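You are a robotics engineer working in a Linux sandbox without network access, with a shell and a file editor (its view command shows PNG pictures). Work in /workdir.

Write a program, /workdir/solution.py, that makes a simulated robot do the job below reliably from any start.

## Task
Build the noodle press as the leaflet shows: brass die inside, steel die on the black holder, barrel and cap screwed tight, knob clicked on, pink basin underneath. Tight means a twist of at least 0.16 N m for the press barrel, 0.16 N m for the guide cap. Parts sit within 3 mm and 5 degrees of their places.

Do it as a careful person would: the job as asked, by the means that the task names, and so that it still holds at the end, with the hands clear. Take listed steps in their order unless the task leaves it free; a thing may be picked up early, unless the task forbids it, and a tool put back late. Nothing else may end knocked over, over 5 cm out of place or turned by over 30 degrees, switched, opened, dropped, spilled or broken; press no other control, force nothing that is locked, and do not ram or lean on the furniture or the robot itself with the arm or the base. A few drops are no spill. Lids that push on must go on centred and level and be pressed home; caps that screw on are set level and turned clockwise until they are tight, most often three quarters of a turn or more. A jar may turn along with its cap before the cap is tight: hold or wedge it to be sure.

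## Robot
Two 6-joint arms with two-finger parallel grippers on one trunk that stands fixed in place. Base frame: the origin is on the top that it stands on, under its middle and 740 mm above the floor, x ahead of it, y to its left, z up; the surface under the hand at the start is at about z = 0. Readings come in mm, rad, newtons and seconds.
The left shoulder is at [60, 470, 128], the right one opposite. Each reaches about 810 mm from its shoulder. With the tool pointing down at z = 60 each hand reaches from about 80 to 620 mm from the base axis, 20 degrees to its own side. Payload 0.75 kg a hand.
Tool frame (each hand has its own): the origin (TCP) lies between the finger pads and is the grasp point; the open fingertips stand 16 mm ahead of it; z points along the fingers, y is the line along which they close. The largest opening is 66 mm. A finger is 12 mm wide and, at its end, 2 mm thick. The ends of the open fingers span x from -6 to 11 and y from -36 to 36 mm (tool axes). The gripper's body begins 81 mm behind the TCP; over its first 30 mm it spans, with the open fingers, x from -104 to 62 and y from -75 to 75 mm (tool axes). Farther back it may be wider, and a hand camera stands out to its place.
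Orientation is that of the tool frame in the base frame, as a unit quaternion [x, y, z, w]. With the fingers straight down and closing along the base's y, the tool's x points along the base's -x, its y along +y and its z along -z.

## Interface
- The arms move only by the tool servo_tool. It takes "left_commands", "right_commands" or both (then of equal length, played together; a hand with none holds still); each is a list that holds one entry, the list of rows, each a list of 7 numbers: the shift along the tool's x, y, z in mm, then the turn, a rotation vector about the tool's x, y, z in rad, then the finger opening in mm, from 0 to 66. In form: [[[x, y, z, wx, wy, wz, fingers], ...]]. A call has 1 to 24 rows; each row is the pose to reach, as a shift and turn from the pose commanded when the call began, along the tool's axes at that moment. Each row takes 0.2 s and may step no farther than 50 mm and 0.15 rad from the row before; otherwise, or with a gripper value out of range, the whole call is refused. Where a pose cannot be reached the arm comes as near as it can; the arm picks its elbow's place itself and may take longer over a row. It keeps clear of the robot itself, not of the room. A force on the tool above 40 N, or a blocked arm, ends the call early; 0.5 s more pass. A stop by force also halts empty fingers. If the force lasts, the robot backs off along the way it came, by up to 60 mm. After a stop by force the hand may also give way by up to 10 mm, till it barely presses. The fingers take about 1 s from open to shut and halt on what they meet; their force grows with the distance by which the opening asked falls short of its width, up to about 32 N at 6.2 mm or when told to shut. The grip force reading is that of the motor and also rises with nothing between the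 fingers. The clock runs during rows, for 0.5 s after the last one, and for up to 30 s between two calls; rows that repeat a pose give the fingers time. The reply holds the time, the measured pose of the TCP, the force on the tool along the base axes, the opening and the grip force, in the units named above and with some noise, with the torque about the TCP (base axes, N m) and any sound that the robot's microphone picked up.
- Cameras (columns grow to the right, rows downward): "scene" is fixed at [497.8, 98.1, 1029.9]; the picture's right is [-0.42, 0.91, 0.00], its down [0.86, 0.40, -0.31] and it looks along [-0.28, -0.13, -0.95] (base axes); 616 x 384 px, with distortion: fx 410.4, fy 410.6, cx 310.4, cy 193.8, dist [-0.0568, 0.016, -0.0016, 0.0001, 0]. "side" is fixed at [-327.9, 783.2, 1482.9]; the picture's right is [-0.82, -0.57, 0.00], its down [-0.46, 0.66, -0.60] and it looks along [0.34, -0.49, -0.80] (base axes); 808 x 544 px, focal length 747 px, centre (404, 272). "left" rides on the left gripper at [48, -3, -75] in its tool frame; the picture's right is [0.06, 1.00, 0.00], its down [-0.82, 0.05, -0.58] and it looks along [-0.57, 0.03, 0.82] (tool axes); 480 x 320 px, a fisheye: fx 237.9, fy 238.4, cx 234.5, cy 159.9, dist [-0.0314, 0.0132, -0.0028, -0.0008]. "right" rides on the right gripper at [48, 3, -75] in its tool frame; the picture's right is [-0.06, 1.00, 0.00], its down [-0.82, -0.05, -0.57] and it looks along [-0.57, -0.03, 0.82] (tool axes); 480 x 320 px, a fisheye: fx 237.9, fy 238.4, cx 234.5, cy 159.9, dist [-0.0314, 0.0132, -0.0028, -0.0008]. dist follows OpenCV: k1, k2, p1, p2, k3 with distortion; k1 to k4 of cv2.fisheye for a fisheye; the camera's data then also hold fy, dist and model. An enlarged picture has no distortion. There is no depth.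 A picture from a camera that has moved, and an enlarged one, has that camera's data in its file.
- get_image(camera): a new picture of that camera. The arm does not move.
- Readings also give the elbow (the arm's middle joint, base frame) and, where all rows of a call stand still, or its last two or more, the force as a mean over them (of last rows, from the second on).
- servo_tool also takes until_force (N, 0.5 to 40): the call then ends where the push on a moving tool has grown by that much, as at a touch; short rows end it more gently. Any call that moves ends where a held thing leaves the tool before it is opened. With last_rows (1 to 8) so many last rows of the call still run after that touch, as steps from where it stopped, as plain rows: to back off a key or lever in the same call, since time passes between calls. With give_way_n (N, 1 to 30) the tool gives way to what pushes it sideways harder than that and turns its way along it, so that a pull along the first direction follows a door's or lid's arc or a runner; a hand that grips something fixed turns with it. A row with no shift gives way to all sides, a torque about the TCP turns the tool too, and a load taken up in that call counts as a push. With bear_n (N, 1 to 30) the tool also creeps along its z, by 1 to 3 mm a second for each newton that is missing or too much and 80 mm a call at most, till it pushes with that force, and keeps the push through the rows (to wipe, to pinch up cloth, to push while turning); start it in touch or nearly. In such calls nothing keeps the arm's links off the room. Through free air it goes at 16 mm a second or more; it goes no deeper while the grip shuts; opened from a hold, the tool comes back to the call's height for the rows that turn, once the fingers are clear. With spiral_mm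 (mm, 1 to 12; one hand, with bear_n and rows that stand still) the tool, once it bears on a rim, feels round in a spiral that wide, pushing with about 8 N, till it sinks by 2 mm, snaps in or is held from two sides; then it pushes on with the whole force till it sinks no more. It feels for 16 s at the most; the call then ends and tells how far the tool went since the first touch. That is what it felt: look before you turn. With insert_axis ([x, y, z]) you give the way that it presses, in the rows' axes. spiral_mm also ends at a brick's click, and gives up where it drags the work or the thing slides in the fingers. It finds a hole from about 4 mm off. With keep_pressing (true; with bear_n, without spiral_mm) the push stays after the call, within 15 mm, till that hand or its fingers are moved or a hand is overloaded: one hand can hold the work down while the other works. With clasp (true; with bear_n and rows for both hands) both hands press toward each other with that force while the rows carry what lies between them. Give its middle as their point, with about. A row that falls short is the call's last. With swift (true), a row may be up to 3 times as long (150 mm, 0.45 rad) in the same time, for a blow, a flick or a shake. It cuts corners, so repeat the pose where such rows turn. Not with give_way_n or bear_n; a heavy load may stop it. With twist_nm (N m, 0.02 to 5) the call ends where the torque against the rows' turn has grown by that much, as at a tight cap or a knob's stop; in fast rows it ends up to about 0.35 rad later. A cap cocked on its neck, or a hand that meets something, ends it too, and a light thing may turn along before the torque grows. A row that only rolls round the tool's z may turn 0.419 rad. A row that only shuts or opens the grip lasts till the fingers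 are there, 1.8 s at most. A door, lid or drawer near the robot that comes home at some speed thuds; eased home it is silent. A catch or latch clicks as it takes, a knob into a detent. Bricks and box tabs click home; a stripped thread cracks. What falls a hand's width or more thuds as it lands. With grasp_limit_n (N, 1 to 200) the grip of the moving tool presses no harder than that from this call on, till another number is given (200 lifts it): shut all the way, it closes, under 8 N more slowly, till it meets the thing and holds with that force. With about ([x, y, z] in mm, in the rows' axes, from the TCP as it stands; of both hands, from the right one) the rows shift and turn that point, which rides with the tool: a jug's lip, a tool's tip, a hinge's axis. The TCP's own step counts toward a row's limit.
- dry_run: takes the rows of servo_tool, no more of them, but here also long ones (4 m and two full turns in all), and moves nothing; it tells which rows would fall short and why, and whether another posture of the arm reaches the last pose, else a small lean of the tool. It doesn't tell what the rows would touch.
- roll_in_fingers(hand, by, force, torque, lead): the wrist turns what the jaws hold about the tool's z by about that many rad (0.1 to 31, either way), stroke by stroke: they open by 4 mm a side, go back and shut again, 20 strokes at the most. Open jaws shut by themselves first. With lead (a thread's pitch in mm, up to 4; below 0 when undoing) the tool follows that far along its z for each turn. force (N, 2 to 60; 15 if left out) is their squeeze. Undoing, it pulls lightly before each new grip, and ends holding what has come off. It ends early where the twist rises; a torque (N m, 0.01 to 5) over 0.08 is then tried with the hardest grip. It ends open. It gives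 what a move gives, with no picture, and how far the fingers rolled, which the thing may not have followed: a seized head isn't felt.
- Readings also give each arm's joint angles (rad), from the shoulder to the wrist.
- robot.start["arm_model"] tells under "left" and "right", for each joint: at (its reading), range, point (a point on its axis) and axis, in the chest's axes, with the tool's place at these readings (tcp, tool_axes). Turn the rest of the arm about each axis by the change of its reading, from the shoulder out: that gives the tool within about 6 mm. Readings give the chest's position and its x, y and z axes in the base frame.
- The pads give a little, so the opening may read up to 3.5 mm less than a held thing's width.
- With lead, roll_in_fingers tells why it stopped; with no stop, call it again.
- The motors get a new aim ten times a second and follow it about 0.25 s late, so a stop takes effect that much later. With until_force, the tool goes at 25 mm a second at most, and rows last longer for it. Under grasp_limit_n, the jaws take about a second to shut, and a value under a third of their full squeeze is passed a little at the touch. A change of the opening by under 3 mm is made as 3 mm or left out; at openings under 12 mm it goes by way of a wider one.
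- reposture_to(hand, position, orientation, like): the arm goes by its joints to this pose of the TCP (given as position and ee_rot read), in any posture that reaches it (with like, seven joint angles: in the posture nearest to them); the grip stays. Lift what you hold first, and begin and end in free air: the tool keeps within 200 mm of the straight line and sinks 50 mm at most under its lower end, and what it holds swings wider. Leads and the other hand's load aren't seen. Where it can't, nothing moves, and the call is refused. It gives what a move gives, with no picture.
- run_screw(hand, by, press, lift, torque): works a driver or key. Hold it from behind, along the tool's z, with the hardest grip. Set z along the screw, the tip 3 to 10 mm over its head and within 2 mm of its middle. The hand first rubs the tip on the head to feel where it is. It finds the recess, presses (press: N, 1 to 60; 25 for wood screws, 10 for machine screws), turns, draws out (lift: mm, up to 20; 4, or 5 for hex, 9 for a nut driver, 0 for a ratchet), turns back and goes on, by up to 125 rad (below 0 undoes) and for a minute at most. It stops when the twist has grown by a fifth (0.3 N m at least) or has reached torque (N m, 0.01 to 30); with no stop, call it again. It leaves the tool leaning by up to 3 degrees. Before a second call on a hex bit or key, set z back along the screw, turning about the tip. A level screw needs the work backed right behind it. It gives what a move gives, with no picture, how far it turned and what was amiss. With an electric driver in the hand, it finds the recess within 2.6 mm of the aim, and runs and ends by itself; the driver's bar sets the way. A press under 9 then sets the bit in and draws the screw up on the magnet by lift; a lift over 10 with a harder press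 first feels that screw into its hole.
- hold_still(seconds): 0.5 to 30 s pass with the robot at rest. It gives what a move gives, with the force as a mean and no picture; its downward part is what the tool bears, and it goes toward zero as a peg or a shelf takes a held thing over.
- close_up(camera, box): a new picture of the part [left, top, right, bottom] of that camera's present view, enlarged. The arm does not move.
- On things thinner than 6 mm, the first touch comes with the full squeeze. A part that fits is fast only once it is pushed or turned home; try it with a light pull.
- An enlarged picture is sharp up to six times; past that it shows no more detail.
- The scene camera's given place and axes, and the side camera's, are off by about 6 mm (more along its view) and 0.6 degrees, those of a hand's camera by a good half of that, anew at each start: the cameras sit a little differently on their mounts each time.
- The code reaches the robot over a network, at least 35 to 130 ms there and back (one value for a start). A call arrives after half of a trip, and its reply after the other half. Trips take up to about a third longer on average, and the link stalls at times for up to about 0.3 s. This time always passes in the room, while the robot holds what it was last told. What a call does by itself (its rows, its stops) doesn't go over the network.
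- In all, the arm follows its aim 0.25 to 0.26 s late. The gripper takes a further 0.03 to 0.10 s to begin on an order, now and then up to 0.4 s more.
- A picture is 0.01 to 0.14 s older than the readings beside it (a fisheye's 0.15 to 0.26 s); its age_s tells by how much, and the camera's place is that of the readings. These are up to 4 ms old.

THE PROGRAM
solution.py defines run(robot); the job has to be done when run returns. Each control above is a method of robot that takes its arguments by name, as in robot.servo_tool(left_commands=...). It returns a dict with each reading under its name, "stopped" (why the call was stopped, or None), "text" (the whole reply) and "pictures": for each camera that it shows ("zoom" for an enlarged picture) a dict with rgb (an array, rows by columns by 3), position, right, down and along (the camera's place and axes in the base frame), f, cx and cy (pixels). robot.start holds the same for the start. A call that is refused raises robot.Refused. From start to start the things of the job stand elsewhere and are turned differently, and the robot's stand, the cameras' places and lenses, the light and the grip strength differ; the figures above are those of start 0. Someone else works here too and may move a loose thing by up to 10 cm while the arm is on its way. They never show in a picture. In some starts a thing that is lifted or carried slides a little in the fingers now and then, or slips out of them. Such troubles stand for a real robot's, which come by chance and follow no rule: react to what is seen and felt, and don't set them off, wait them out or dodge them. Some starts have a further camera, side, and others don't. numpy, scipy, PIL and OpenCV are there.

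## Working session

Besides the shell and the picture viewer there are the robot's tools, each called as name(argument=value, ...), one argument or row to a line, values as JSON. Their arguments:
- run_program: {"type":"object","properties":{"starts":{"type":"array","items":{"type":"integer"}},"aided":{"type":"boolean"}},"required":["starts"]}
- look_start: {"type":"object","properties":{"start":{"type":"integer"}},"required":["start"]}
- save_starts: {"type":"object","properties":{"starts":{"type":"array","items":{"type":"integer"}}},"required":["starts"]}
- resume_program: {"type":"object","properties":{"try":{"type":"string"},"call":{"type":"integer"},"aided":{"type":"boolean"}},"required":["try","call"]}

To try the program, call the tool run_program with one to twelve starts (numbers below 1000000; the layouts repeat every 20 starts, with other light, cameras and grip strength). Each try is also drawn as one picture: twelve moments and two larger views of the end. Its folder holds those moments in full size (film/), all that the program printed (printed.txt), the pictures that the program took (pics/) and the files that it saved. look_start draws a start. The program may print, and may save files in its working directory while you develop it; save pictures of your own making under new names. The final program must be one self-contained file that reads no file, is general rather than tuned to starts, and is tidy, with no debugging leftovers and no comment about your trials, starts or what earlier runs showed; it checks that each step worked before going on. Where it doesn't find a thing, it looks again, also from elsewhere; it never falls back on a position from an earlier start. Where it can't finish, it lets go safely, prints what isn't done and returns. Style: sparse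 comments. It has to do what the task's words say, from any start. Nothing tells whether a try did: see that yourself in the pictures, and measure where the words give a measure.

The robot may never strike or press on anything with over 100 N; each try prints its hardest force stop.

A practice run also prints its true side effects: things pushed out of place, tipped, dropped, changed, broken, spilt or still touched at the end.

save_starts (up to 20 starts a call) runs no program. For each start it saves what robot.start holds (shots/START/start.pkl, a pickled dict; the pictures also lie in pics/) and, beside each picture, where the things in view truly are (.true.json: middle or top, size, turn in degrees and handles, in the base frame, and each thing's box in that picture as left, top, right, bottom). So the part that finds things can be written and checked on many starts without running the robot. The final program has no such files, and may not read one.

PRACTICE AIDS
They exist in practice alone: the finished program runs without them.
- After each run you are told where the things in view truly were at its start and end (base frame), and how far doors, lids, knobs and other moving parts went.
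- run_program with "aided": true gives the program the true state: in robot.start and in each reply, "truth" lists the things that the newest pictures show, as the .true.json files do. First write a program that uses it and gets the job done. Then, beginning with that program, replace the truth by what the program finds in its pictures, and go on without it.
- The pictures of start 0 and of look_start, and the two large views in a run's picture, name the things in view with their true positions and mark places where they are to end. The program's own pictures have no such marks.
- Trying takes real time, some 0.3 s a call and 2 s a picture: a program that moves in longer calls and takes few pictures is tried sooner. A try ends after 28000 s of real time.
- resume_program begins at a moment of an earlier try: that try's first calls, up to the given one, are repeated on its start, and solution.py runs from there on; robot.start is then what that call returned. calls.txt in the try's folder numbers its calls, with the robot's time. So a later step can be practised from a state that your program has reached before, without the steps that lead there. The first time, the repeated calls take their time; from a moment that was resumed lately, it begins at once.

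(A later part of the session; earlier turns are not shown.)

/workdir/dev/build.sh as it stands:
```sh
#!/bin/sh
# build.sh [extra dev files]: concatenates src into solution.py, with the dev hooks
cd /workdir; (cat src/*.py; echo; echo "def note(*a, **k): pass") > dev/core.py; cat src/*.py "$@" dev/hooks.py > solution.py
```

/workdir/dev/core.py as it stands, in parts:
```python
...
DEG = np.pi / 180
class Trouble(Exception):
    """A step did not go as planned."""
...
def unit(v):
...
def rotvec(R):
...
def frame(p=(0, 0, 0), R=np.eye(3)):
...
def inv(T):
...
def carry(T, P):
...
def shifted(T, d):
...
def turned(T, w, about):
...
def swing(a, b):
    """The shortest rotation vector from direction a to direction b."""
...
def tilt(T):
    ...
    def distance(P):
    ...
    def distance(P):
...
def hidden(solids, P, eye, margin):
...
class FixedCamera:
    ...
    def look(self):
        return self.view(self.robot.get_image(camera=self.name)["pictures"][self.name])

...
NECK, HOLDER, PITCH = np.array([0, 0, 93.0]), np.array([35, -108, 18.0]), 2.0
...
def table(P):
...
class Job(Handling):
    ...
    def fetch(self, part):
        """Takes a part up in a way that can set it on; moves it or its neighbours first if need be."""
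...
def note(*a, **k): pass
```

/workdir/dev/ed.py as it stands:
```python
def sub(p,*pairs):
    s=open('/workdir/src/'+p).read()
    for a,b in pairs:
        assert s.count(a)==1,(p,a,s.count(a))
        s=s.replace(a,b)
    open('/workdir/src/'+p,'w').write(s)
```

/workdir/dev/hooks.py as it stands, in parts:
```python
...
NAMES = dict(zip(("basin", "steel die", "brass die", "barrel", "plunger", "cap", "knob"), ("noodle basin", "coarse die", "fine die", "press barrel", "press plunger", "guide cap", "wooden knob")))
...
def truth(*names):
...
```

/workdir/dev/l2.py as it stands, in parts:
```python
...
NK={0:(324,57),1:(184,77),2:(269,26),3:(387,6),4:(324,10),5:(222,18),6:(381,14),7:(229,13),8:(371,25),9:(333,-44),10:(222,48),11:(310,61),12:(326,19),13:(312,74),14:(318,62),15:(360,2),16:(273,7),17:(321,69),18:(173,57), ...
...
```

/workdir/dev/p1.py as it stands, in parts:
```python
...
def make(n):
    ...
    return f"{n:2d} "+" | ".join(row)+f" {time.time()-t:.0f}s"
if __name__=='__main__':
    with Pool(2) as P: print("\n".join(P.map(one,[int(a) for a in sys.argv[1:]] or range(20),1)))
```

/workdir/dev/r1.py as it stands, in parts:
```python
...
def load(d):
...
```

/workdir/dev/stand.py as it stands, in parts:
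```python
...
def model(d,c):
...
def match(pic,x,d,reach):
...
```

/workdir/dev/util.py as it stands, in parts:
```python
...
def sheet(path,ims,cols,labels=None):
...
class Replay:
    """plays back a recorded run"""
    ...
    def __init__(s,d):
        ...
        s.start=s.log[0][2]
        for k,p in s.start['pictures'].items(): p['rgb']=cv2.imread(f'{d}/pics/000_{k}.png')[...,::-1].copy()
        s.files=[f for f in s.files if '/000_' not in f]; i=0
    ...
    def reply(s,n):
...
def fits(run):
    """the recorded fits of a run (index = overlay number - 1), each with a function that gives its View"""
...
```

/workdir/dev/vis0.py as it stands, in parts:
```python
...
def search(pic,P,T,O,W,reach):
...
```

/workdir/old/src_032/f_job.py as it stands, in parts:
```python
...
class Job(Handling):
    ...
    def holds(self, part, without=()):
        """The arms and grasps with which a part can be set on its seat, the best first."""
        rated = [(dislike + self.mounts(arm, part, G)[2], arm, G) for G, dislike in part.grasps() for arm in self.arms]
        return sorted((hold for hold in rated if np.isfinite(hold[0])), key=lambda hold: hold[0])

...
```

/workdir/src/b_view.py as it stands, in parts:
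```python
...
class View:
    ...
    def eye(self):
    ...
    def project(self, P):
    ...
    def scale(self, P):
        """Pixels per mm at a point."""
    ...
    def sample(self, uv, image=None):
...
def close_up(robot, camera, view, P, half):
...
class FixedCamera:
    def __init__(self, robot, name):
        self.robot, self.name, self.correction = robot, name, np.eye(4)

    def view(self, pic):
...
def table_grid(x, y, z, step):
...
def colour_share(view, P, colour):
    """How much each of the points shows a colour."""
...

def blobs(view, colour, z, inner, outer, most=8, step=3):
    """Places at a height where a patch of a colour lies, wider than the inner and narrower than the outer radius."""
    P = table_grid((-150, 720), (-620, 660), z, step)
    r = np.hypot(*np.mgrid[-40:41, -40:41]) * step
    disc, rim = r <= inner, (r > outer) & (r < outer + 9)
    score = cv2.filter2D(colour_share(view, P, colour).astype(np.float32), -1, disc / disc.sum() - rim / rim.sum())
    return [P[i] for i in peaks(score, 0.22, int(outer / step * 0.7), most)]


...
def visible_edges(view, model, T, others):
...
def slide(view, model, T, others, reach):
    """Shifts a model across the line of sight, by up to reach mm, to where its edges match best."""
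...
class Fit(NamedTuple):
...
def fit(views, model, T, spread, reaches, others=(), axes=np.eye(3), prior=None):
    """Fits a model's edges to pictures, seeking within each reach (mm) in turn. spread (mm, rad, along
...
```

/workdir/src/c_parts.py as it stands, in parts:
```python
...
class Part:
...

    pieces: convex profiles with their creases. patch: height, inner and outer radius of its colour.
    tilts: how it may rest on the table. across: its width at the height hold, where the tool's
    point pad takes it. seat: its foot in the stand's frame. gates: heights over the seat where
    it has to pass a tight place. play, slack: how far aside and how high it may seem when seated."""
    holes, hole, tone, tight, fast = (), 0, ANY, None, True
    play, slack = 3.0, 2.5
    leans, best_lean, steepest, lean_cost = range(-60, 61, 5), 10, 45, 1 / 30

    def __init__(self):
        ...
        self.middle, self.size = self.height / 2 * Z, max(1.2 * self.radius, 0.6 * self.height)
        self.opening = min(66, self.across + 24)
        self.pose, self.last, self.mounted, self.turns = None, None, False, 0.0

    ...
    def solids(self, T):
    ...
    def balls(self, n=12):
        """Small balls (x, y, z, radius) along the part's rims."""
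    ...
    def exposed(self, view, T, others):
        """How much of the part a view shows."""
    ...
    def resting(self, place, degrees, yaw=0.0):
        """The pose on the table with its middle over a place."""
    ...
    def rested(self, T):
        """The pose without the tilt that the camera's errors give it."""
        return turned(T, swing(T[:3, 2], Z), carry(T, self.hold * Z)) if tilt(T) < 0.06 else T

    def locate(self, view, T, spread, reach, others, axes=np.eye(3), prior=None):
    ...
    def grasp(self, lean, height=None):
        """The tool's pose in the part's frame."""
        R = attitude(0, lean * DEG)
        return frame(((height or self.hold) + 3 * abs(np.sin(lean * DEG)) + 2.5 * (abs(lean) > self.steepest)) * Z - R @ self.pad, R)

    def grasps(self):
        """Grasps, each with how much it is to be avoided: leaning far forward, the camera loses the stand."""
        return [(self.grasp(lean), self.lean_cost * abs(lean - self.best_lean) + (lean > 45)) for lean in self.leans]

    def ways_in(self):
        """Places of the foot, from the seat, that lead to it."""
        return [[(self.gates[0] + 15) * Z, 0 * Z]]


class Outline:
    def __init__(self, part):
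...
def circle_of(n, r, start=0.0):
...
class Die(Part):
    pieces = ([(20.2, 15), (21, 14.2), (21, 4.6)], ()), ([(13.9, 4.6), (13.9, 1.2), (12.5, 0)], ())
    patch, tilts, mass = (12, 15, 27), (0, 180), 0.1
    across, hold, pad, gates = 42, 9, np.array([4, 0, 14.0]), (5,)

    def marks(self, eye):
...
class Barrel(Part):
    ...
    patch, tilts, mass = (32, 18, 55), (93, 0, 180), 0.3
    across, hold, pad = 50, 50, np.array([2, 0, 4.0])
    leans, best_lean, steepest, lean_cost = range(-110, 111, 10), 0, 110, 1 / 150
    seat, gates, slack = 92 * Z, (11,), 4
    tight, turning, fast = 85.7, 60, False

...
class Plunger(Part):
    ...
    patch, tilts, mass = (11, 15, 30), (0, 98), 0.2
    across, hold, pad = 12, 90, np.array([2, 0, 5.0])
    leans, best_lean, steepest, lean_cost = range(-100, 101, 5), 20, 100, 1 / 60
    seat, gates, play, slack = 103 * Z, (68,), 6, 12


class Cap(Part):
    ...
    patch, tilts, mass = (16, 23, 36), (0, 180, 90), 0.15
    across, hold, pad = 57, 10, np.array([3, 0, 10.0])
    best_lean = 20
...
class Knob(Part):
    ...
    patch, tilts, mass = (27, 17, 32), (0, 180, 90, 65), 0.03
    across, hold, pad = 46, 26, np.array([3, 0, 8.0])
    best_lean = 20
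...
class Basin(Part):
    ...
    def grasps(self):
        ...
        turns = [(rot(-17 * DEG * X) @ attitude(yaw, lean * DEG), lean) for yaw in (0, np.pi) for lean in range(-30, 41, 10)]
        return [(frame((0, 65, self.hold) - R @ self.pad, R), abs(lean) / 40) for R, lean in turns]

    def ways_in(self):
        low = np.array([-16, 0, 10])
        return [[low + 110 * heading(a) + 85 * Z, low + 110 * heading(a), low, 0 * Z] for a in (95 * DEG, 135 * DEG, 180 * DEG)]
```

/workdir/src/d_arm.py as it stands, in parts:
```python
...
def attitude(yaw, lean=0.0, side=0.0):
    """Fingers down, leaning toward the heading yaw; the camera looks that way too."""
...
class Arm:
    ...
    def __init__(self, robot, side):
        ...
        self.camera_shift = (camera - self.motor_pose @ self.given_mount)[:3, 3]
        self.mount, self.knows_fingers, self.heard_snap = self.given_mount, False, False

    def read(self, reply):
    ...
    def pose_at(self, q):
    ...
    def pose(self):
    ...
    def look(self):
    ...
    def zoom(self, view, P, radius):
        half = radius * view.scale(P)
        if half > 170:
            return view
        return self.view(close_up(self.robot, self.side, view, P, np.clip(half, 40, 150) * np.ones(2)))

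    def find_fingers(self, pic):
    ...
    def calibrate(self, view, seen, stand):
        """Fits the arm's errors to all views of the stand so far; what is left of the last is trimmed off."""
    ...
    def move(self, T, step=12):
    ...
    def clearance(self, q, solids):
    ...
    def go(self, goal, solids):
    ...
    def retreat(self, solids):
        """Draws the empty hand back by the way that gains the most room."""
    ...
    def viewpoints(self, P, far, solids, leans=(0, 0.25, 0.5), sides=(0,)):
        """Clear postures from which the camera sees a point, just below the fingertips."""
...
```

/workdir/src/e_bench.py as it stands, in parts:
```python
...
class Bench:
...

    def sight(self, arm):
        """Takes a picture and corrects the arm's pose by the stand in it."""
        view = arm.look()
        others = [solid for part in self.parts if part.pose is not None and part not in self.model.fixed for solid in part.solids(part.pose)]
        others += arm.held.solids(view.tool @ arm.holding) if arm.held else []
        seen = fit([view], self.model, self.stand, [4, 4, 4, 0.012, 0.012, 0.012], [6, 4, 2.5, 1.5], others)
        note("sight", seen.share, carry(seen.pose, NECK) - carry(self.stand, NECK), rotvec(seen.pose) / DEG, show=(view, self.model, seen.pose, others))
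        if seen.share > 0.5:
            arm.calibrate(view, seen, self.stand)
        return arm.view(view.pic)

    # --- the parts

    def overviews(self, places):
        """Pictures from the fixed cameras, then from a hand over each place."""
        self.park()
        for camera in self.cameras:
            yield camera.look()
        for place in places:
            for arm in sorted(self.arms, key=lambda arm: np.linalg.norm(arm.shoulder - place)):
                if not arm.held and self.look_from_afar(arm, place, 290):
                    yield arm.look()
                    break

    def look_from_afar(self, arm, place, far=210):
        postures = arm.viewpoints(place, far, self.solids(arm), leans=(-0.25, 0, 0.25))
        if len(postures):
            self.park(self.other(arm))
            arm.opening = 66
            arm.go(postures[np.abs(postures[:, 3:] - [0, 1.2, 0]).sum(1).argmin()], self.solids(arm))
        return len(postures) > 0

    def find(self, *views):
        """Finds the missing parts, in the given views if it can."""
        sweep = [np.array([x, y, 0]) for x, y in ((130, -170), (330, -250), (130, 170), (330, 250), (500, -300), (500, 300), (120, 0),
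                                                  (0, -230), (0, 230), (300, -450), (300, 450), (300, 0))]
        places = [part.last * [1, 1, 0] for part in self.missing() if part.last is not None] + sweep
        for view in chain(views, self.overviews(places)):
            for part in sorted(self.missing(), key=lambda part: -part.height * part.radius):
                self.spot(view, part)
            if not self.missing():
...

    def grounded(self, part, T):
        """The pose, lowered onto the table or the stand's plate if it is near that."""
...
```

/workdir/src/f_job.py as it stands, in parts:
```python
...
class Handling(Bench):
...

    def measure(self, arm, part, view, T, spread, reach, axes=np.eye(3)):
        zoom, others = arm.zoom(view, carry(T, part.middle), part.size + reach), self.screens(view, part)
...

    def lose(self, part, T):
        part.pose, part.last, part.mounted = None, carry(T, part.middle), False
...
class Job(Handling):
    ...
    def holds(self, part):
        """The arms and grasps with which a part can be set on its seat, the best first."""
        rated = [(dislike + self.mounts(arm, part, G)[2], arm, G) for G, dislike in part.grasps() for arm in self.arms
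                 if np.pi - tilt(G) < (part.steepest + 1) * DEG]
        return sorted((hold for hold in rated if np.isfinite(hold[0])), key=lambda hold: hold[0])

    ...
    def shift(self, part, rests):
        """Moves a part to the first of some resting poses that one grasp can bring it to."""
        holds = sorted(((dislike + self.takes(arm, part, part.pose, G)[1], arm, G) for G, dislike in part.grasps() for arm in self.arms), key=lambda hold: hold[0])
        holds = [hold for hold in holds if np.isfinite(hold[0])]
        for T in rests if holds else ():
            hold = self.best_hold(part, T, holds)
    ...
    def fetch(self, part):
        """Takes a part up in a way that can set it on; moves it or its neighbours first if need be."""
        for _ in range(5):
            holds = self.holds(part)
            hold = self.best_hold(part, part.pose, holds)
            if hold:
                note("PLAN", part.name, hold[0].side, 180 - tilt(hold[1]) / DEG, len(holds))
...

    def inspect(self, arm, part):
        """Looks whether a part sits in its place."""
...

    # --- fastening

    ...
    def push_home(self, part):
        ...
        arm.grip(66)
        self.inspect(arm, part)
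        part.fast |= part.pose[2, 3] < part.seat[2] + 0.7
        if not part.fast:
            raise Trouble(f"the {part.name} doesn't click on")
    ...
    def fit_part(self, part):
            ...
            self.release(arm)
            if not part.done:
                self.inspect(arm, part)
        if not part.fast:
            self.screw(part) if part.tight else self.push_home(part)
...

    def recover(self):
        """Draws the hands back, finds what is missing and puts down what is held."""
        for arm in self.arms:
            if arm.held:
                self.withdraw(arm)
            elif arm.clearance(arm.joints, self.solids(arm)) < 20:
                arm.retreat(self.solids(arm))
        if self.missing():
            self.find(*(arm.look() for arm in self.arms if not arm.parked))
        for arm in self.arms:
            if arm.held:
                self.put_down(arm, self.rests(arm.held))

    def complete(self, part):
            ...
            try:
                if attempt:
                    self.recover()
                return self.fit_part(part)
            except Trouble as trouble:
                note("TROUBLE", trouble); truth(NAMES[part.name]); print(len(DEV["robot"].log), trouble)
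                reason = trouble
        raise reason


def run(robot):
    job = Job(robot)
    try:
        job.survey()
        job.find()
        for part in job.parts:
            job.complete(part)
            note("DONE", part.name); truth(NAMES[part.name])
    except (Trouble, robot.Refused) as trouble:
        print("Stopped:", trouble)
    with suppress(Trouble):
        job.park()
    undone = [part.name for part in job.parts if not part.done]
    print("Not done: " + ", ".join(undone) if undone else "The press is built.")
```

```bash
cd /workdir && awk '$1>=299 && $1<=402' runs/035_start52/log.txt | grep -E "recognise plunger 98|PLAN|SHIFT|TROUBLE|TRUTH|measure plunger" | cut -c1-130 | head -40; python - <<'E'
import sys; sys.path.insert(0,'dev')
from util import *
R=Replay('runs/035_start52'); n=[i for i,(k,kw,r) in enumerate(R.log) if i>300 and k=='get_image' and kw['camera']=='scene'][1]
a=R.reply(n)['pictures']['scene']['rgb']; cv2.imwrite('v/a.png',cv2.resize(a,None,fx=1.6,fy=1.6)[...,::-1]); print(n)
E
```

```text
299 TROUBLE the plunger slipped out of the fingers
300 TRUTH {'name': 'press plunger', 'centre': [276.0, -269.0, 14.0], 'yaw': -71.0, 'tilt': 98, 'foot_top_z': [-24.0, 52.0]}
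302 recognise plunger 98 0.00 [397.79  61.54  17.11] #166
303 recognise plunger 98 0.00 [ 43.14 634.07  13.78] #168
307 recognise plunger 98 0.42 [ 303.75 -290.25   13.66] #170
308 recognise plunger 98 0.16 [586.24 606.08  13.82] #172
309 recognise plunger 98 0.00 [440.99  61.78  17.88] #174
310 recognise plunger 98 0.23 [-95.16 269.68  13.76] #176
311 recognise plunger 98 0.33 [371.87  86.22  17.78] #178
312 recognise plunger 98 0.33 [ 254.02 -123.02   17.77] #180
314 recognise plunger 98 0.00 [367.82 -82.47  17.78] #182
315 recognise plunger 98 0.30 [ 353.3  -336.06   13.72] #184
316 recognise plunger 98 0.22 [ 201.47 -608.31   13.92] #186
317 recognise plunger 98 0.31 [-116.13   35.25   13.87] #188
318 recognise plunger 98 0.35 [ 238.12 -608.28   14.03] #190
319 recognise plunger 98 0.32 [ 232.89 -108.24   17.8 ] #192
320 recognise plunger 98 0.15 [ 321.43 -105.84   17.42] #194
323 recognise plunger 98 0.00 [261.86  35.    17.81] #196
324 recognise plunger 98 0.39 [225.15 -90.88  18.39] #198
325 recognise plunger 98 0.00 [435.71 -95.97  20.15] #200
328 recognise plunger 98 0.34 [ 305.81 -289.19   10.66] #202
329 recognise plunger 98 0.00 [-54.    61.    13.78] #204
330 recognise plunger 98 0.00 [261.39  63.3   18.13] #206
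331 recognise plunger 98 0.25 [-160.6  -265.69   13.25] #208
334 recognise plunger 98 0.31 [ 314.08 -288.21   12.63] #210
335 recognise plunger 98 0.21 [238.6  -73.01  18.35] #212
336 recognise plunger 98 0.50 [ 91.88 285.16  15.1 ] #214
337 recognise plunger 98 0.00 [ 442.01 -350.01   13.01] #216
338 recognise plunger 98 0.23 [ 385.02 -133.55   17.8 ] #218
342 recognise plunger 98 0.46 [452.32  60.23  20.87] #220
343 recognise plunger 98 0.29 [ 341.31 -337.14   12.69] #222
344 recognise plunger 98 0.53 [ 262.43 -279.26   13.81] #224
345 recognise plunger 98 0.18 [-172.07  233.34   13.38] #226
346 recognise plunger 98 0.00 [ 367.72 -326.6    13.22] #228
349 recognise plunger 98 0.00 [446.83  76.4   18.48] #230
350 recognise plunger 98 0.31 [232.77  35.99  17.61] #232
351 recognise plunger 98 0.00 [305.46  73.03  13.78] #234
355 recognise plunger 98 0.35 [ 531.96 -594.93   12.61] #236
356 recognise plunger 98 0.00 [331.83 -64.55  19.34] #238
357 recognise plunger 98 0.00 [365.49 -62.85  20.48] #240
399
```

View /workdir/v/a.png

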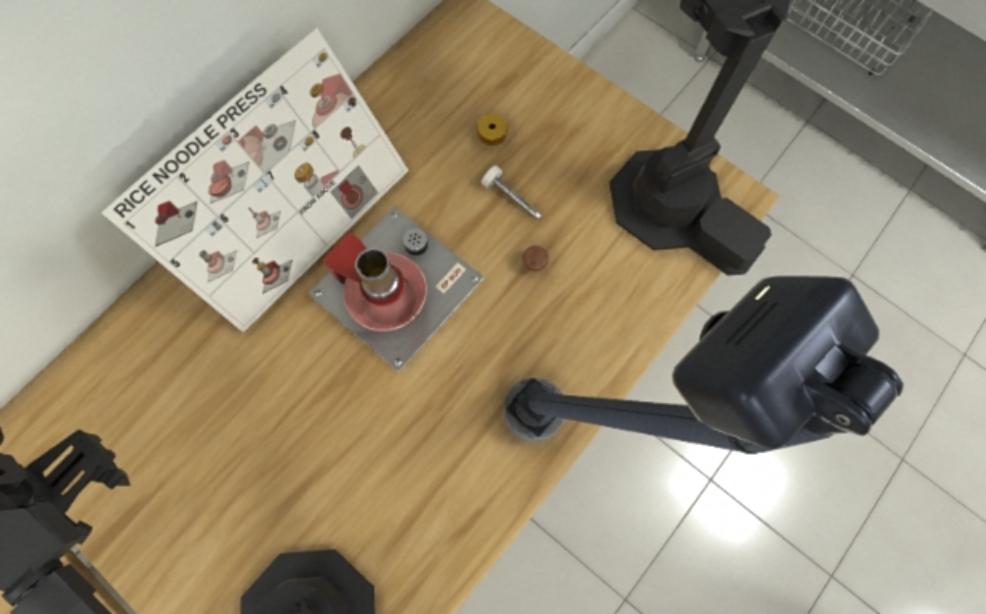

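```bash
cd /workdir && cat > /tmp/s.py <<'E'
import glob,re,pickle,numpy as np,collections
L=pickle.load(open('dev/layouts.pkl','rb')); N=dict(zip(("basin", "steel die", "brass die", "barrel", "plunger", "cap", "knob"), ("noodle basin", "coarse die", "fine die", "press barrel", "press plunger", "guide cap", "wooden knob")))
good=collections.defaultdict(list); bad=collections.defaultdict(list)
for f in glob.glob('runs/03[245]_start*/log.txt'):
    n=int(re.search(r'start(\d+)',f).group(1))
    for l in open(f):
        if 'PLAN' in l: break
        m=re.match(r'\d+ recognise ([a-z ]+) (\d+) ([\d.]+) \[(.*)\]',l)
        if m:
            c=np.array(m[4].split(),float); t=L[n%20][N[m[1]]]
            (good if np.linalg.norm(c-t['centre'])<15 and abs(int(m[2])-t['tilt'])<9 else bad)[m[1]].append(float(m[3]))
for k in N: print(k,sorted(good[k])[:8],np.median(good[k]),'|',sorted(bad[k])[-6:],len(bad[k]))
E
python /tmp/s.py; cat dev/r2.py | head -40
```

```text
basin [0.65, 0.65, 0.89, 0.89, 0.89, 0.92, 0.97, 0.98] 0.99 | [] 0
steel die [0.32, 0.33, 0.33, 0.35, 0.36, 0.36, 0.58, 0.61] 0.71 | [0.31, 0.31, 0.32, 0.33, 0.35, 0.36] 182
brass die [0.7, 0.74, 0.76, 0.77, 0.78, 0.79, 0.79, 0.82] 0.835 | [0.59, 0.59, 0.62, 0.62, 0.63, 0.63] 12
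barrel [0.65, 0.66, 0.66, 0.66, 0.67, 0.68, 0.69, 0.71] 0.72 | [0.36, 0.36, 0.37, 0.41, 0.41, 0.42] 295
plunger [0.79, 0.83, 0.83, 0.84, 0.84, 0.85, 0.86, 0.86] 0.87 | [0.35, 0.37, 0.37, 0.39, 0.43, 0.44] 38
cap [0.48, 0.48, 0.49, 0.52, 0.53, 0.54, 0.55, 0.56] 0.66 | [0.48, 0.49, 0.5, 0.52, 0.56, 0.64] 112
knob [0.46, 0.48, 0.48, 0.52, 0.54, 0.54, 0.54, 0.58] 0.61 | [0.64, 0.65, 0.65, 0.68, 0.69, 0.69] 108
from r1 import *
R=pickle.load(open('dev/r1.pkl','rb'))
S=[x for x in R if eval(sys.argv[1],{},x)]; S=sorted(S,key=lambda x:-x['share'])[:int(sys.argv[2])]
ims=[];lab=[];C={}
for x in S:
    if x['d'] not in C: C[x['d']]=load(x['d'])
    r,D,b=C[x['d']]; y=D['data'][x['i']]; part=[p for p in b.parts if p.name==x['part']][0]
    v=view_of(r,y['n'],y['T'],y['tool'])
    ims.append(overlay(v,part,x['pose'],b.screens(v,part),crop=part.size*1.25,size=int(sys.argv[3]),flip=x['hand'])); lab.append(f"{x['part']} {x['share']:.2f} {carry(x['pose'],part.middle)[:2].round()} {x['ang']:.0f}")
sheet('v/a.png',ims,1300//int(sys.argv[3]),lab)
```

```bash
cd /workdir && python - <<'E'
import pickle
L=pickle.load(open('runs/035_start78/calls.pkl','rb'))
for i in (293,294,276,279):
    k,kw,r=L[i]; p=list(r['pictures'].values())[0]; print(k,kw,{a:p[a] for a in ('f','cx','cy','along')},p.get('model'), r['text'][:200])
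E
```

```text
get_image {'camera': 'right'} {'f': 237.9, 'cx': 234.5, 'cy': 159.9, 'along': array([-0.4011,  0.7744, -0.4893])} fisheye taken
close_up {'camera': 'right', 'box': [83.2101973030943, 0.0, 383.21019730309433, 300.0]} {'f': 256.3, 'cx': 242.9, 'cy': 262.4, 'along': array([-0.401 ,  0.7744, -0.4894])} None 1.08 times; it has an f, cx and cy of its own
close_up {'camera': 'right', 'box': [121.81121028093693, 0.0, 348.0735044260123, 226.26229414507532]} {'f': 374.7, 'cx': 238.6, 'cy': 350.3, 'along': array([ 0.5896,  0.6019, -0.5387])} None 1.58 times; it has an f, cx and cy of its own
close_up {'camera': 'right', 'box': [111.76574145116967, 0.0, 354.06456291315146, 242.2988214619818]} {'f': 343.7, 'cx': 243.8, 'cy': 329.1, 'along': array([ 0.5863,  0.6082, -0.5352])} None 1.44 times; it has an f, cx and cy of its own
```

```bash
cd /workdir && for r in 61 63 69 47; do grep -E "PLAN plunger|GATE 68" runs/035_start$r/log.txt | cut -c1-90; done; grep -B2 "GATE 68" runs/035_start61/log.txt | cut -c1-100 | head -3;  grep -B2 "GATE 68" runs/035_start63/log.txt | cut -c1-100| head -3
```

```text
293 PLAN plunger right 65.00 70
338 GATE 68 False [-0.63 -0.68 55.49] 0.72 [0.3, 0.4, -2.8]
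343 PLAN plunger right 30.00 60
366 GATE 68 False [-1.38 -2.15 63.76] 0.86 [-6.2, -10.2, -5.5]
371 GATE 68 False [ 1.85  1.01 71.39] 1.82 [-3.7, -4.7, 0.4]
382 GATE 68 False [-0.27  0.24 70.63] 1.97 [0.5, 1.5, 6.7]
387 GATE 68 False [-0.43 -0.04 64.47] 0.82 [-5.8, -9.4, -4.4]
397 GATE 68 False [ 0.15  1.25 71.11] 1.51 [1.2, -0.3, 6.8]
406 PLAN plunger right 30.00 60
433 GATE 68 False [ 0.42  0.66 72.2 ] 1.57 [2.3, 2.5, 8.6]
436 GATE 68 False [ 0.77  1.57 72.1 ] 0.59 [-4.0, -6.7, 1.0]
441 GATE 68 False [ 1.32  1.15 71.76] 1.11 [0.1, 0.0, 6.0]
449 GATE 68 False [-1.34 -0.03 52.89] 0.11 [1.5, 0.8, 0.0]
281 PLAN plunger right 20.00 65
300 PLAN plunger right 20.00 65
323 GATE 68 False [ 1.16  2.52 53.84] 1.58 [-1.7, -1.5, -2.2]
334 PLAN plunger right 20.00 73
358 GATE 68 False [-0.14 -0.22 74.28] 2.10 [-0.1, -3.9, 7.1]
363 GATE 68 False [-0.16 -0.24 74.11] 1.43 [-2.4, -7.6, 6.5]
366 GATE 68 False [-0.06 -0.01 74.16] 1.40 [0.9, -1.0, 11.2]
369 GATE 68 False [-0.38  0.81 72.32] 4.06 [1.6, -2.7, 8.1]
381 GATE 68 False [ 1.24  1.02 53.83] 1.61 [2.5, 4.6, 0.7]
337 sight 0.71 [-0.08 -0.38 -0.41] [ 0.16 -0.15  0.02] #162
338 measure plunger 0.69 [-0.5  -0.93  0.35] [ 0.4   0.64 -0.  ] #163
338 GATE 68 False [-0.63 -0.68 55.49] 0.72 [0.3, 0.4, -2.8]
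366 sight 0.86 [ 0.43  1.8  -0.52] [-0.07  0.2  -0.03] #174
366 measure plunger 0.78 [ 0.4   0.88 -0.27] [-1.47  1.17  0.  ] #175
366 GATE 68 False [-1.38 -2.15 63.76] 0.86 [-6.2, -10.2, -5.5]
```

```bash
cd /workdir && python - <<'E'
import sys; sys.path.insert(0,'dev')
from util import *
ims=[];lab=[]
for run,ks in (('035_start61',(160,161,162)),('035_start63',(172,173,175))):
    F=fits(run)
    for k in ks:
        f=F[k-1]; ims.append(cv2.resize(f['view']().rgb[::-1,::-1],None,fx=.88,fy=.88)); lab.append(f"{k} {f['kind']}")
sheet('v/a.png',ims,3,lab)
E
```

```text
(no output)
```

View /workdir/v/a.png

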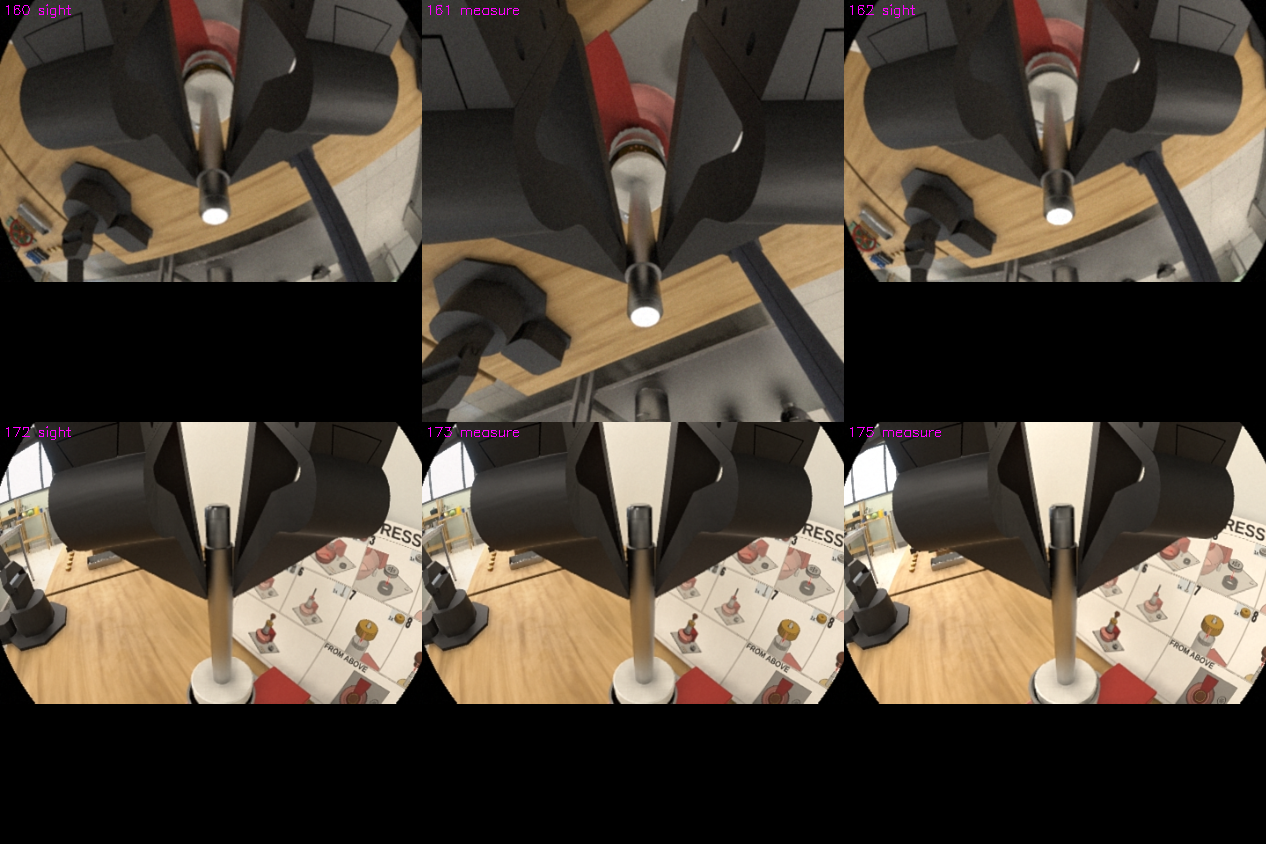

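```bash
cd /workdir && python - <<'E'
import sys; sys.path.insert(0,'dev')
from ed import sub
sub('c_parts.py',
('''    pieces: convex profiles with their creases. patch: height, inner and outer radius of its colour.
    tilts: how it may rest on the table. across: its width at the height hold, where the tool's
    point pad takes it. seat:''','''    pieces: convex profiles with their creases. patch: height, inner and outer radius of its colour.
    tilts: how it may rest on the table. across: its width at the height hold, where the tool's
    point pad takes it, leaning by steepest at most when setting it on. seat:'''),
('''    play, slack = 3.0, 2.5
    leans, best_lean, steepest, lean_cost = range(-60, 61, 5), 10, 45, 1 / 30
''','''    play, slack = 4.0, 2.5
    best_lean, steepest, lean_cost = 10, 45, 1 / 30
'''),
('''        self.opening = min(66, self.across + 24)
''','''        self.opening, self.anchor = min(66, self.across + 24), self.middle
'''),
('''        return turned(T, swing(T[:3, 2], Z), carry(T, self.hold * Z)) if tilt(T) < 0.06 else T
''','''        off = min((tilt(T) - degrees * DEG for degrees in self.tilts), key=abs)
        return turned(T, off * unit(np.cross(T[:3, 2], Z)), carry(T, self.hold * Z)) if abs(off) < 0.06 else T

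    def sits(self, T):
        """Whether a pose, taken from its seat, is that of a seated part."""
        x, y, z = carry(T, self.hold * Z)
        return np.hypot(x, y) < self.play and -7 < z - self.hold < self.slack and tilt(T) < 4 * DEG
'''),
('''        R = attitude(0, lean * DEG)
        return frame(((height or self.hold) + 3 * abs(np.sin(lean * DEG)) + 2.5 * (abs(lean) > self.steepest)) * Z - R @ self.pad, R)

    def grasps(self):
        """Grasps, each with how much it is to be avoided: leaning far forward, the camera loses the stand."""
        return [(self.grasp(lean), self.lean_cost * abs(lean - self.best_lean) + (lean > 45)) for lean in self.leans]
''','''        R = attitude(0, lean * DEG)
        return frame(((height or self.hold) + 3 * abs(np.sin(lean * DEG))) * Z - R @ self.pad, R)

    def grasps(self):
        """Grasps to set it on with, and how much each is to be avoided: leaning far forward, the camera loses the stand."""
        leans = range(-self.steepest, self.steepest + 1, 5)
        return [(self.grasp(lean), self.lean_cost * abs(lean - self.best_lean) + (lean > 45)) for lean in leans]

    def other_grasps(self):
        """Grasps to move it or turn it over with."""
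        heights = {lean: self.shifting[0] if abs(lean) <= 90 else self.shifting[1] for lean in range(-175, 180, 5)}
        return [(self.grasp(lean, height), 0.3 * (lean < 0)) for lean, height in heights.items()]
'''),
('''    patch, tilts, mass = (12, 15, 27), (0, 180), 0.1
    across, hold, pad, gates = 42, 9, np.array([4, 0, 14.0]), (5,)
''','''    patch, tilts, mass = (12, 15, 27), (0, 180, 90), 0.1
    across, hold, shifting, pad, gates = 42, 9, (10, 3), np.array([4, 0, 14.0]), (5,)
'''),
('''    across, hold, pad = 50, 50, np.array([2, 0, 4.0])
    leans, best_lean, steepest, lean_cost = range(-110, 111, 10), 0, 110, 1 / 150
    seat, gates, slack = 92 * Z, (11,), 4
''','''    across, hold, shifting, pad = 50, 50, (45, 35), np.array([2, 0, 4.0])
    best_lean, steepest, lean_cost = 40, 110, 1 / 150
    seat, gates, play, slack = 92 * Z, (11,), 5, 4
'''),
('''    across, hold, pad = 12, 90, np.array([2, 0, 5.0])
    leans, best_lean, steepest, lean_cost = range(-100, 101, 5), 20, 100, 1 / 60
    seat, gates, play, slack = 103 * Z, (68,), 6, 12
''','''    across, hold, shifting, pad = 12, 90, (42, 42), np.array([2, 0, 5.0])
    best_lean, steepest, lean_cost = 10, 100, 1 / 60
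    seat, gates, play, slack = 103 * Z, (68,), 6, 12

    def __init__(self):
        super().__init__()
        self.anchor = 7 * Z
'''),
('''    across, hold, pad = 57, 10, np.array([3, 0, 10.0])''','''    across, hold, shifting, pad = 57, 10, (12.5, 5), np.array([3, 0, 10.0])'''),
('''    across, hold, pad = 46, 26, np.array([3, 0, 8.0])''','''    across, hold, shifting, pad = 46, 26, (25, 22), np.array([3, 0, 8.0])'''),
('''        return [(frame((0, 65, self.hold) - R @ self.pad, R), abs(lean) / 40) for R, lean in turns]
''','''        return [(frame((0, 65, self.hold) - R @ self.pad, R), abs(lean) / 40) for R, lean in turns]

    other_grasps = grasps
'''))
sub('b_view.py',
('''        self.robot, self.name, self.correction = robot, name, np.eye(4)
''','''        self.robot, self.name, self.correction, self.before = robot, name, np.eye(4), None
'''),
('''def blobs(view, colour, z, inner, outer, most=8, step=3):
    """Places at a height where a patch of a colour lies, wider than the inner and narrower than the outer radius."""
    P = table_grid((-150, 720), (-620, 660), z, step)
''','''def change(view, before, P):
    """How much each of the points looks different from an earlier view."""
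    difference = cv2.GaussianBlur(view.tones - before.tones, (0, 0), 0.8)
    difference = np.linalg.norm(difference - np.median(difference, axis=(0, 1)), axis=2)
    return np.clip(view.sample(view.project(P), cv2.dilate(difference, np.ones((3, 3)))) / 0.1 - 0.7, 0, 1)


def blobs(view, before, colour, z, inner, outer, most=6, step=3):
    """Places at a height where a patch of a colour lies, wider than the inner and narrower than the outer radius."""
    P = table_grid((-130, 720), (-580, 660), z, step)
    share = colour_share(view, P, colour) * (change(view, before, P) if before else 1)
'''),
('''colour_share(view, P, colour).astype(np.float32), -1, disc''','''share.astype(np.float32), -1, disc'''))
sub('d_arm.py',
('''        half = radius * view.scale(P)
        if half > 170:
            return view
        return self.view(close_up(self.robot, self.side, view, P, np.clip(half, 40, 150) * np.ones(2)))
''','''        return self.view(close_up(self.robot, self.side, view, P, np.clip(radius * view.scale(P), 40, 158) * np.ones(2)))
'''),
('''        self.mount, self.knows_fingers, self.heard_snap =''','''        self.before = None
        self.mount, self.knows_fingers, self.heard_snap ='''))
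s=open('src/e_bench.py').read()
a=s.index('    def sight(self, arm):'); 
s=s[:a]+'''    def sight(self, arm):
        """Takes a picture and corrects the arm's pose by the stand in it."""
        views = [arm.look()]
        others = [solid for part in self.parts if part.pose is not None and part not in self.model.fixed for solid in part.solids(part.pose)]
        others += arm.held.solids(views[0].tool @ arm.holding) if arm.held else []
        if len(visible_edges(views[0], self.model, self.stand, others)) < 150:
            views.append(arm.zoom(views[0], carry(self.stand, NECK), 300))
        seen = fit(views, self.model, self.stand, [4, 4, 4, 0.012, 0.012, 0.012], [6, 4, 2.5, 1.5], others)
        note("sight", seen.share, carry(seen.pose, NECK) - carry(self.stand, NECK), rotvec(seen.pose) / DEG, len(views), show=(views[-1], self.model, seen.pose, others))
        if seen.share > 0.5:
            arm.calibrate(views[0], seen, self.stand)
        return arm.view(views[0].pic)

    # --- the parts

    def lookouts(self, place, far, leans=(-0.25, 0, 0.25)):
        """Brings each empty hand in turn to where its camera has a free view of a place."""
        for arm in sorted(self.arms, key=lambda arm: np.linalg.norm(arm.shoulder - place)):
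            postures = [] if arm.held else arm.viewpoints(place, far, self.solids(arm), leans)
            if len(postures):
                screens = [*self.fixtures(), *self.loose()]
                P = place + np.array(circle_of(8, 22))
                P = P[distance(screens, P) > 2]
                covered = [hidden(screens, P, eye, 0).sum() for eye in (arm.pose_at(postures) @ arm.mount)[:, :3, 3]]
                self.park(self.other(arm))
                arm.opening = 66
                arm.go(postures[(np.abs(postures[:, 3:] - [0, 1.2, 0]).sum(1) + covered).argmin()], self.solids(arm))
                yield arm

    def overviews(self, places):
        """Pictures from the fixed cameras, then from a hand over each place."""
        for camera in self.cameras:
            self.park()
            yield camera.look()
        for place in places:
            for arm in self.lookouts(place, 290):
                yield arm.look()
                break

    def measure(self, arm, part, view, T, spread, reach, axes=np.eye(3)):
        zoom, others = arm.zoom(view, carry(T, part.middle), part.size + reach), self.screens(view, part)
        seen = part.locate(zoom, T, spread, reach, others, axes)
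        note("measure", part.name, seen.share, carry(seen.pose, part.middle) - carry(T, part.middle), swing(T[:3, 2], seen.pose[:3, 2]) / DEG, show=(zoom, part, seen.pose, others))
        return seen

    def inspect(self, part, *arms):
        """Looks whether a part sits in its place: from where the given arms are, then from afar."""
        seat, fits = self.stand @ frame(part.seat), []
        guess, sure = (seat, 0.7) if part.pose is None else (part.pose, 0.55)
        part.last = carry(guess, part.middle)
        for arm in chain(arms, self.lookouts(carry(seat, part.middle), 150 + part.size, (0, 0.25, 0.5))):
            fits.append(self.measure(arm, part, self.sight(arm), guess, [4, 4, 3, 0.04, 0.04, 0.04], 8))
            note("inspect", part.name, carry(inv(seat) @ fits[-1].pose, part.hold * Z) - part.hold * Z, tilt(fits[-1].pose) / DEG)
            if fits[-1].share > sure and part.sits(inv(seat) @ fits[-1].pose):
                part.pose, part.mounted = part.rested(fits[-1].pose), True
                return True
        part.pose, part.mounted = best_fit(fits).pose if best_fit(fits).share > sure else None, False
        return False

    def find(self, *views):
        """Finds the missing parts, in the given views if it can."""
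        sweep = [np.array([x, y, 0]) for x, y in ((130, -170), (330, -250), (130, 170), (330, 250), (500, -300), (500, 300), (120, 0),
                                                  (0, -230), (0, 230), (300, -450), (300, 450), (300, 0))]
        for part in self.missing():
            if part.last is not None and np.linalg.norm((part.last - carry(self.stand, part.seat))[:2]) < 40:
                last, views = part.last, ()
                self.inspect(part)
                part.last = last
        places = [part.last * [1, 1, 0] for part in self.missing() if part.last is not None] + sweep
        for view in chain(views, self.overviews(places)) if self.missing() else ():
            spotted = [(part, self.spot(view, part)) for part in sorted(self.missing(), key=lambda part: -part.height * part.radius)]
            if view.tool is None:
                view.camera.before = view.camera.before or view
            for part, seen in spotted:
                if part.last is not None and seen.share > 0.4:
                    self.examine(part, carry(seen.pose, part.anchor))
            if not self.missing():
                return
        if self.missing():
            raise Trouble("not found: " + ", ".join(part.name for part in self.missing()))

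    def spot(self, view, part):
        """The best fit for a part in a view. One that was never seen before is taken on it."""
        others, fits = self.screens(view, part), []
        for place in blobs(view, view.camera.before if part.last is not None else None, part.colour, *part.patch):
            if distance(others, place) > 3 and best_fit(fits).share < 0.7:
                fits.append(self.recognise(view, part, place))
        if part.last is None and best_fit(fits).share > 0.52:
            part.pose = self.grounded(part, best_fit(fits).pose)
        return best_fit(fits)

    def examine(self, part, place):
        """Looks from near by how a part lies."""
        part.last = place
        for arm in self.lookouts(place, 170 + part.size, (0.25, 0.5)):
            seen = self.recognise(arm.look(), part, place)
            if seen.share > 0.6:
                part.pose = self.grounded(part, seen.pose)
                return

    def recognise(self, view, part, place):
        """The best fit among the ways in which a part may rest near a place."""
        fits, others = [], self.screens(view, part)
        view = view.camera.zoom(view, place, part.size + 30 + np.linalg.norm(part.middle - part.anchor))
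        for degrees in part.tilts:
            guesses = [part.resting(place, degrees, yaw) for yaw in np.arange(0, 360 if degrees % 180 else 1, 15) * DEG]
            guesses = [self.grounded(part, shifted(T, (place - carry(T, part.anchor)) * [1, 1, 0])) for T in guesses]
            T, _ = max((slide(view, Outline(part), T, others, 22) for T in guesses), key=lambda result: result[1])
            sight = carry(T, part.middle) - view.eye
            T = shifted(T, sight * (guesses[0][2, 3] - T[2, 3]) / sight[2])
            spread = [6, 6, 1.5, 0.015, 0.015, 0.15] if view.tool is None else [6, 6, 4, 0.04, 0.04, 0.15]
            T, share, information = part.locate(view, T, spread, 0, others)
            share *= min(1, part.exposed(view, T, others) / 0.85) ** 2 * (distance(others, carry(T, part.balls()[:, :3])).min() > -6)
            fits.append(Fit(T, share - (0.1 if part.last is None else 0.02) * (degrees != part.tilts[0]), information))
            note("recognise", part.name, degrees, share, carry(T, part.middle), show=(view, part, T, others))
            if share > 0.9:
                break
        return best_fit(fits)

'''+s[s.index('    def grounded(self'):]
open('src/e_bench.py','w').write(s)
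s=open('src/f_job.py').read()
a=s.index('    def measure(self'); b=s.index('    def lose(self'); s=s[:a]+s[b:]
a=s.index('    def inspect(self'); b=s.index('    # --- fastening'); s=s[:a]+s[b:]
open('src/f_job.py','w').write(s)
sub('f_job.py',
('''        rated = [(dislike + self.mounts(arm, part, G)[2], arm, G) for G, dislike in part.grasps() for arm in self.arms
                 if np.pi - tilt(G) < (part.steepest + 1) * DEG]
''','''        rated = [(dislike + self.mounts(arm, part, G)[2], arm, G) for G, dislike in part.grasps() for arm in self.arms]
'''),
('''        holds = sorted(((dislike + self.takes(arm, part, part.pose, G)[1], arm, G) for G, dislike in part.grasps() for arm in self.arms), key=lambda hold: hold[0])
        holds = [hold for hold in holds if np.isfinite(hold[0])]
''','''        rated = [(dislike + self.takes(arm, part, part.pose, G)[1], arm, G) for G, dislike in part.other_grasps() for arm in self.arms]
        holds = sorted((hold for hold in rated if np.isfinite(hold[0])), key=lambda hold: hold[0])
'''),
('''        for _ in range(5):
            self.align(arm, seat + (gate + 5) * Z)
            arm.move(self.upright(arm, seat + goal * Z), 5)
''','''        for aside in (0, 0, 1.5, -1.5, 3, -3):
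            place = seat + aside * unit(np.cross(arm.pose[:3, 1], Z))
            self.align(arm, place + (gate + 5) * Z)
            arm.move(self.upright(arm, place + goal * Z), 5)
'''),
('''        self.inspect(arm, part)
        part.fast |= part.pose[2, 3] < part.seat[2] + 0.7
''','''        part.fast = part.fast or self.inspect(part, arm) and part.pose[2, 3] < part.seat[2] + 0.7
'''),
('''            if not part.done:
                self.inspect(arm, part)
''','''            if not part.done and not self.inspect(part, arm):
                raise Trouble(f"the {part.name} doesn't sit right")
'''),
('''def run(robot):
    job = Job(robot)
    try:
        job.survey()
        job.find()
        for part in job.parts:
            job.complete(part)
            note("DONE", part.name); truth(NAMES[part.name])
    except (Trouble, robot.Refused) as trouble:
        print("Stopped:", trouble)
    with suppress(Trouble):
        job.park()
''','''def run(robot):
    job = Job(robot)
    try:
        job.build()
    except (Trouble, robot.Refused) as trouble:
        print("Stopped:", trouble)
        with suppress(Trouble, robot.Refused):
            job.let_go()
    with suppress(Trouble, robot.Refused):
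        job.park()
'''),
('''        raise reason
''','''        raise reason

    def build(self):
        self.survey()
        self.find()
        for part in self.parts:
            self.complete(part)
            note("DONE", part.name); truth(NAMES[part.name])
        for part in self.parts[:2]:
            if not self.inspect(part):
                self.complete(part)
'''),
('''    def recover(self):
        """Draws the hands back, finds what is missing and puts down what is held."""
        for arm in self.arms:
            if arm.held:
                self.withdraw(arm)
            elif arm.clearance(arm.joints, self.solids(arm)) < 20:
                arm.retreat(self.solids(arm))
        if self.missing():
            self.find(*(arm.look() for arm in self.arms if not arm.parked))
        for arm in self.arms:
            if arm.held:
                self.put_down(arm, self.rests(arm.held))
''','''    def let_go(self):
        """Puts down what is held and draws the hands back."""
        for arm in self.arms:
            if arm.held:
                self.withdraw(arm)
                self.put_down(arm, self.rests(arm.held))
            elif arm.clearance(arm.joints, self.solids(arm)) < 20:
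                arm.retreat(self.solids(arm))
'''),
('''                if attempt:
                    self.recover()
''','''                if attempt:
                    self.let_go()
                if self.missing():
                    self.find(*(arm.look() for arm in self.arms if not arm.parked))
'''))
E
sh dev/build.sh; python dev/p1.py 7 1 3 2
```

```text
 7 l 20 0.1+1.8 | r 10 0.0+0.2 | r 10 0.0+0.8 | l 45 0.4+0.8 | [l 0 240] | r 20 0.0+0.8 | NONE  37    | [l 0 240] | r 20 0.0+0.6 6s
 1 l 20 0.1+2.0 | r 45 2.3+2.1 | r 30 1.4+1.5 | l 85 0.1+1.2 | [l10 130] | r 65 0.5+1.6 | r 20 0.2+2.5 | [l10 130] | r 20 0.1+1.2 5s
 3 l 17 0.1+1.4 | r 10 0.1+0.1 | r 10 0.0+0.0 | l 60 0.3+1.0 | [l10 170] | r 30 0.0+0.3 | r 30 0.3+2.0 | [l10 120] | r 30 0.3+0.3 5s
 2 l 17 0.1+1.4 | r 10 0.1+0.1 | r 10 0.0+0.5 | l 80 0.1+1.1 | [l 0 240] | r 25 0.0+0.5 | r 15 0.1+1.7 | [l 0 240] | r 20 0.2+0.4 6s
```

```bash
cd /workdir && python - <<'E'
import sys; sys.path.insert(0,'dev')
from ed import sub
sub('c_parts.py',
('''        """Grasps to move it or turn it over with."""
        heights = {lean: self.shifting[0] if abs(lean) <= 90 else self.shifting[1] for lean in range(-175, 180, 5)}
        return [(self.grasp(lean, height), 0.3 * (lean < 0)) for lean, height in heights.items()]
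''','''        """Grasps to move it or turn it over with, by the fingers' lowest corners."""
        turns = [(attitude(0, lean * DEG), lean) for lean in range(-175, 181, 5)]
        return [(frame(self.shifting[abs(lean) > 90] * Z - R @ (self.pad + 3 * np.sin(2 * lean * DEG) * X), R), 0.3 * (lean < 0)) for R, lean in turns]
'''),
('42, 9, (10, 3),','42, 9, (9.5, 8),'),('50, 50, (45, 35),','50, 50, (45, 40),'),('57, 10, (12.5, 5),','57, 10, (11, 10),'),('46, 26, (25, 22),','46, 26, (26, 24),'))
E
sh dev/build.sh; cat > dev/p3.py <<'E'
# offline: can a part be fetched from random fallen poses?  p3.py part n [seed]
from p1 import *
def stub(j):
    steps=[]
    def pick(arm,part,G):
        tool=j.takes(arm,part,part.pose,G)[0]
        steps.append(f"{part.name[:5]}:{arm.side[0]}{np.sign(-G[2,0])*(180-tilt(G)/DEG):.0f}(w{np.sign(-tool[2,0])*(180-tilt(tool)/DEG):.0f})"); arm.held,arm.holding,part.pose=part,inv(G),None
    def put(arm,rests):
        T=rests[0]; arm.held.pose=T; arm.held=None; steps.append(f"->{T[0,3]:.0f},{T[1,3]:.0f},t{tilt(T)/DEG:.0f}")
    j.pick,j.put_down=pick,put; return steps
def case(a):
    n,k,place,deg,yaw=a; j=make(n); t=time.time()
    for arm in j.arms: arm.errors[0]=np.sign(arm.shoulder[1])*1.5*DEG
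    for p in j.parts[:k]:
        p.pose=j.stand@frame(p.seat); p.mounted=True
        if p.tight: p.pose=j.stand@frame(p.tight*Z); j.model.fixed.append(p)
    p=j.parts[k]
    if place is not None: p.pose=j.grounded(p,p.resting(place,deg,yaw))
    if distance([*j.fixtures(p)[1:],*j.loose(p)],carry(p.pose,p.balls(24)[:,:3])).min()<1: return None
    steps=stub(j); c=carry(p.pose,p.middle)
    try: j.fetch(p); ok='ok  '
    except Trouble: ok='FAIL'
    return f"{ok} L{n} {p.name} rel({c[0]-NK[n][0]:.0f},{c[1]-NK[n][1]:.0f}) abs({c[0]:.0f},{c[1]:.0f}) t{deg} y{yaw/DEG:.0f} {' '.join(steps)} {time.time()-t:.0f}s"
if __name__=='__main__':
    k,N=int(sys.argv[1]),int(sys.argv[2]); r=np.random.default_rng(int(sys.argv[3]) if len(sys.argv)>3 else 0); A=[]
    if N==0: A=[(7,k,None,0,0)]
    for i in range(N):
        n=int(r.integers(20)); p=make(n).parts[k]; s=1 if k in (0,3) else -1
        A.append((n,k,np.array([NK[n][0]+r.uniform(-170,150),NK[n][1]+s*r.uniform(-60,300),0]),p.tilts[r.integers(len(p.tilts))],r.uniform(0,6.28)))
    with Pool(2) as P:
        for x in P.imap(case,A):
            if x: print(x,flush=True)
E
python dev/p3.py 5 0; timeout 500 python dev/p3.py 2 16
```

```text
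ok   L7 cap rel(-247,-204) abs(-27,-192) t0 y0 cap:r55(w55) ->240,-250,t90 cap:r45(w-45) 2s
ok   L17 brass die rel(-84,45) abs(237,114) t180 y6 brass:l150(w-30) ->220,-252,t90 brass:r-40(w51) 4s
ok   L3 brass die rel(122,-158) abs(491,-147) t90 y262 cap:r5(w5) ->200,-240,t0 brass:r45(w-48) 4s
FAIL L7 brass die rel(-159,-203) abs(61,-191) t90 y63  3s
ok   L8 brass die rel(-130,-181) abs(239,-172) t0 y233 brass:r10(w10) 0s
FAIL L7 brass die rel(38,-188) abs(258,-176) t90 y140  3s
ok   L0 brass die rel(96,-223) abs(418,-161) t0 y86 brass:r20(w20) 1s
ok   L15 brass die rel(-151,-61) abs(209,-59) t90 y54 brass:l-40(w53) 1s
```

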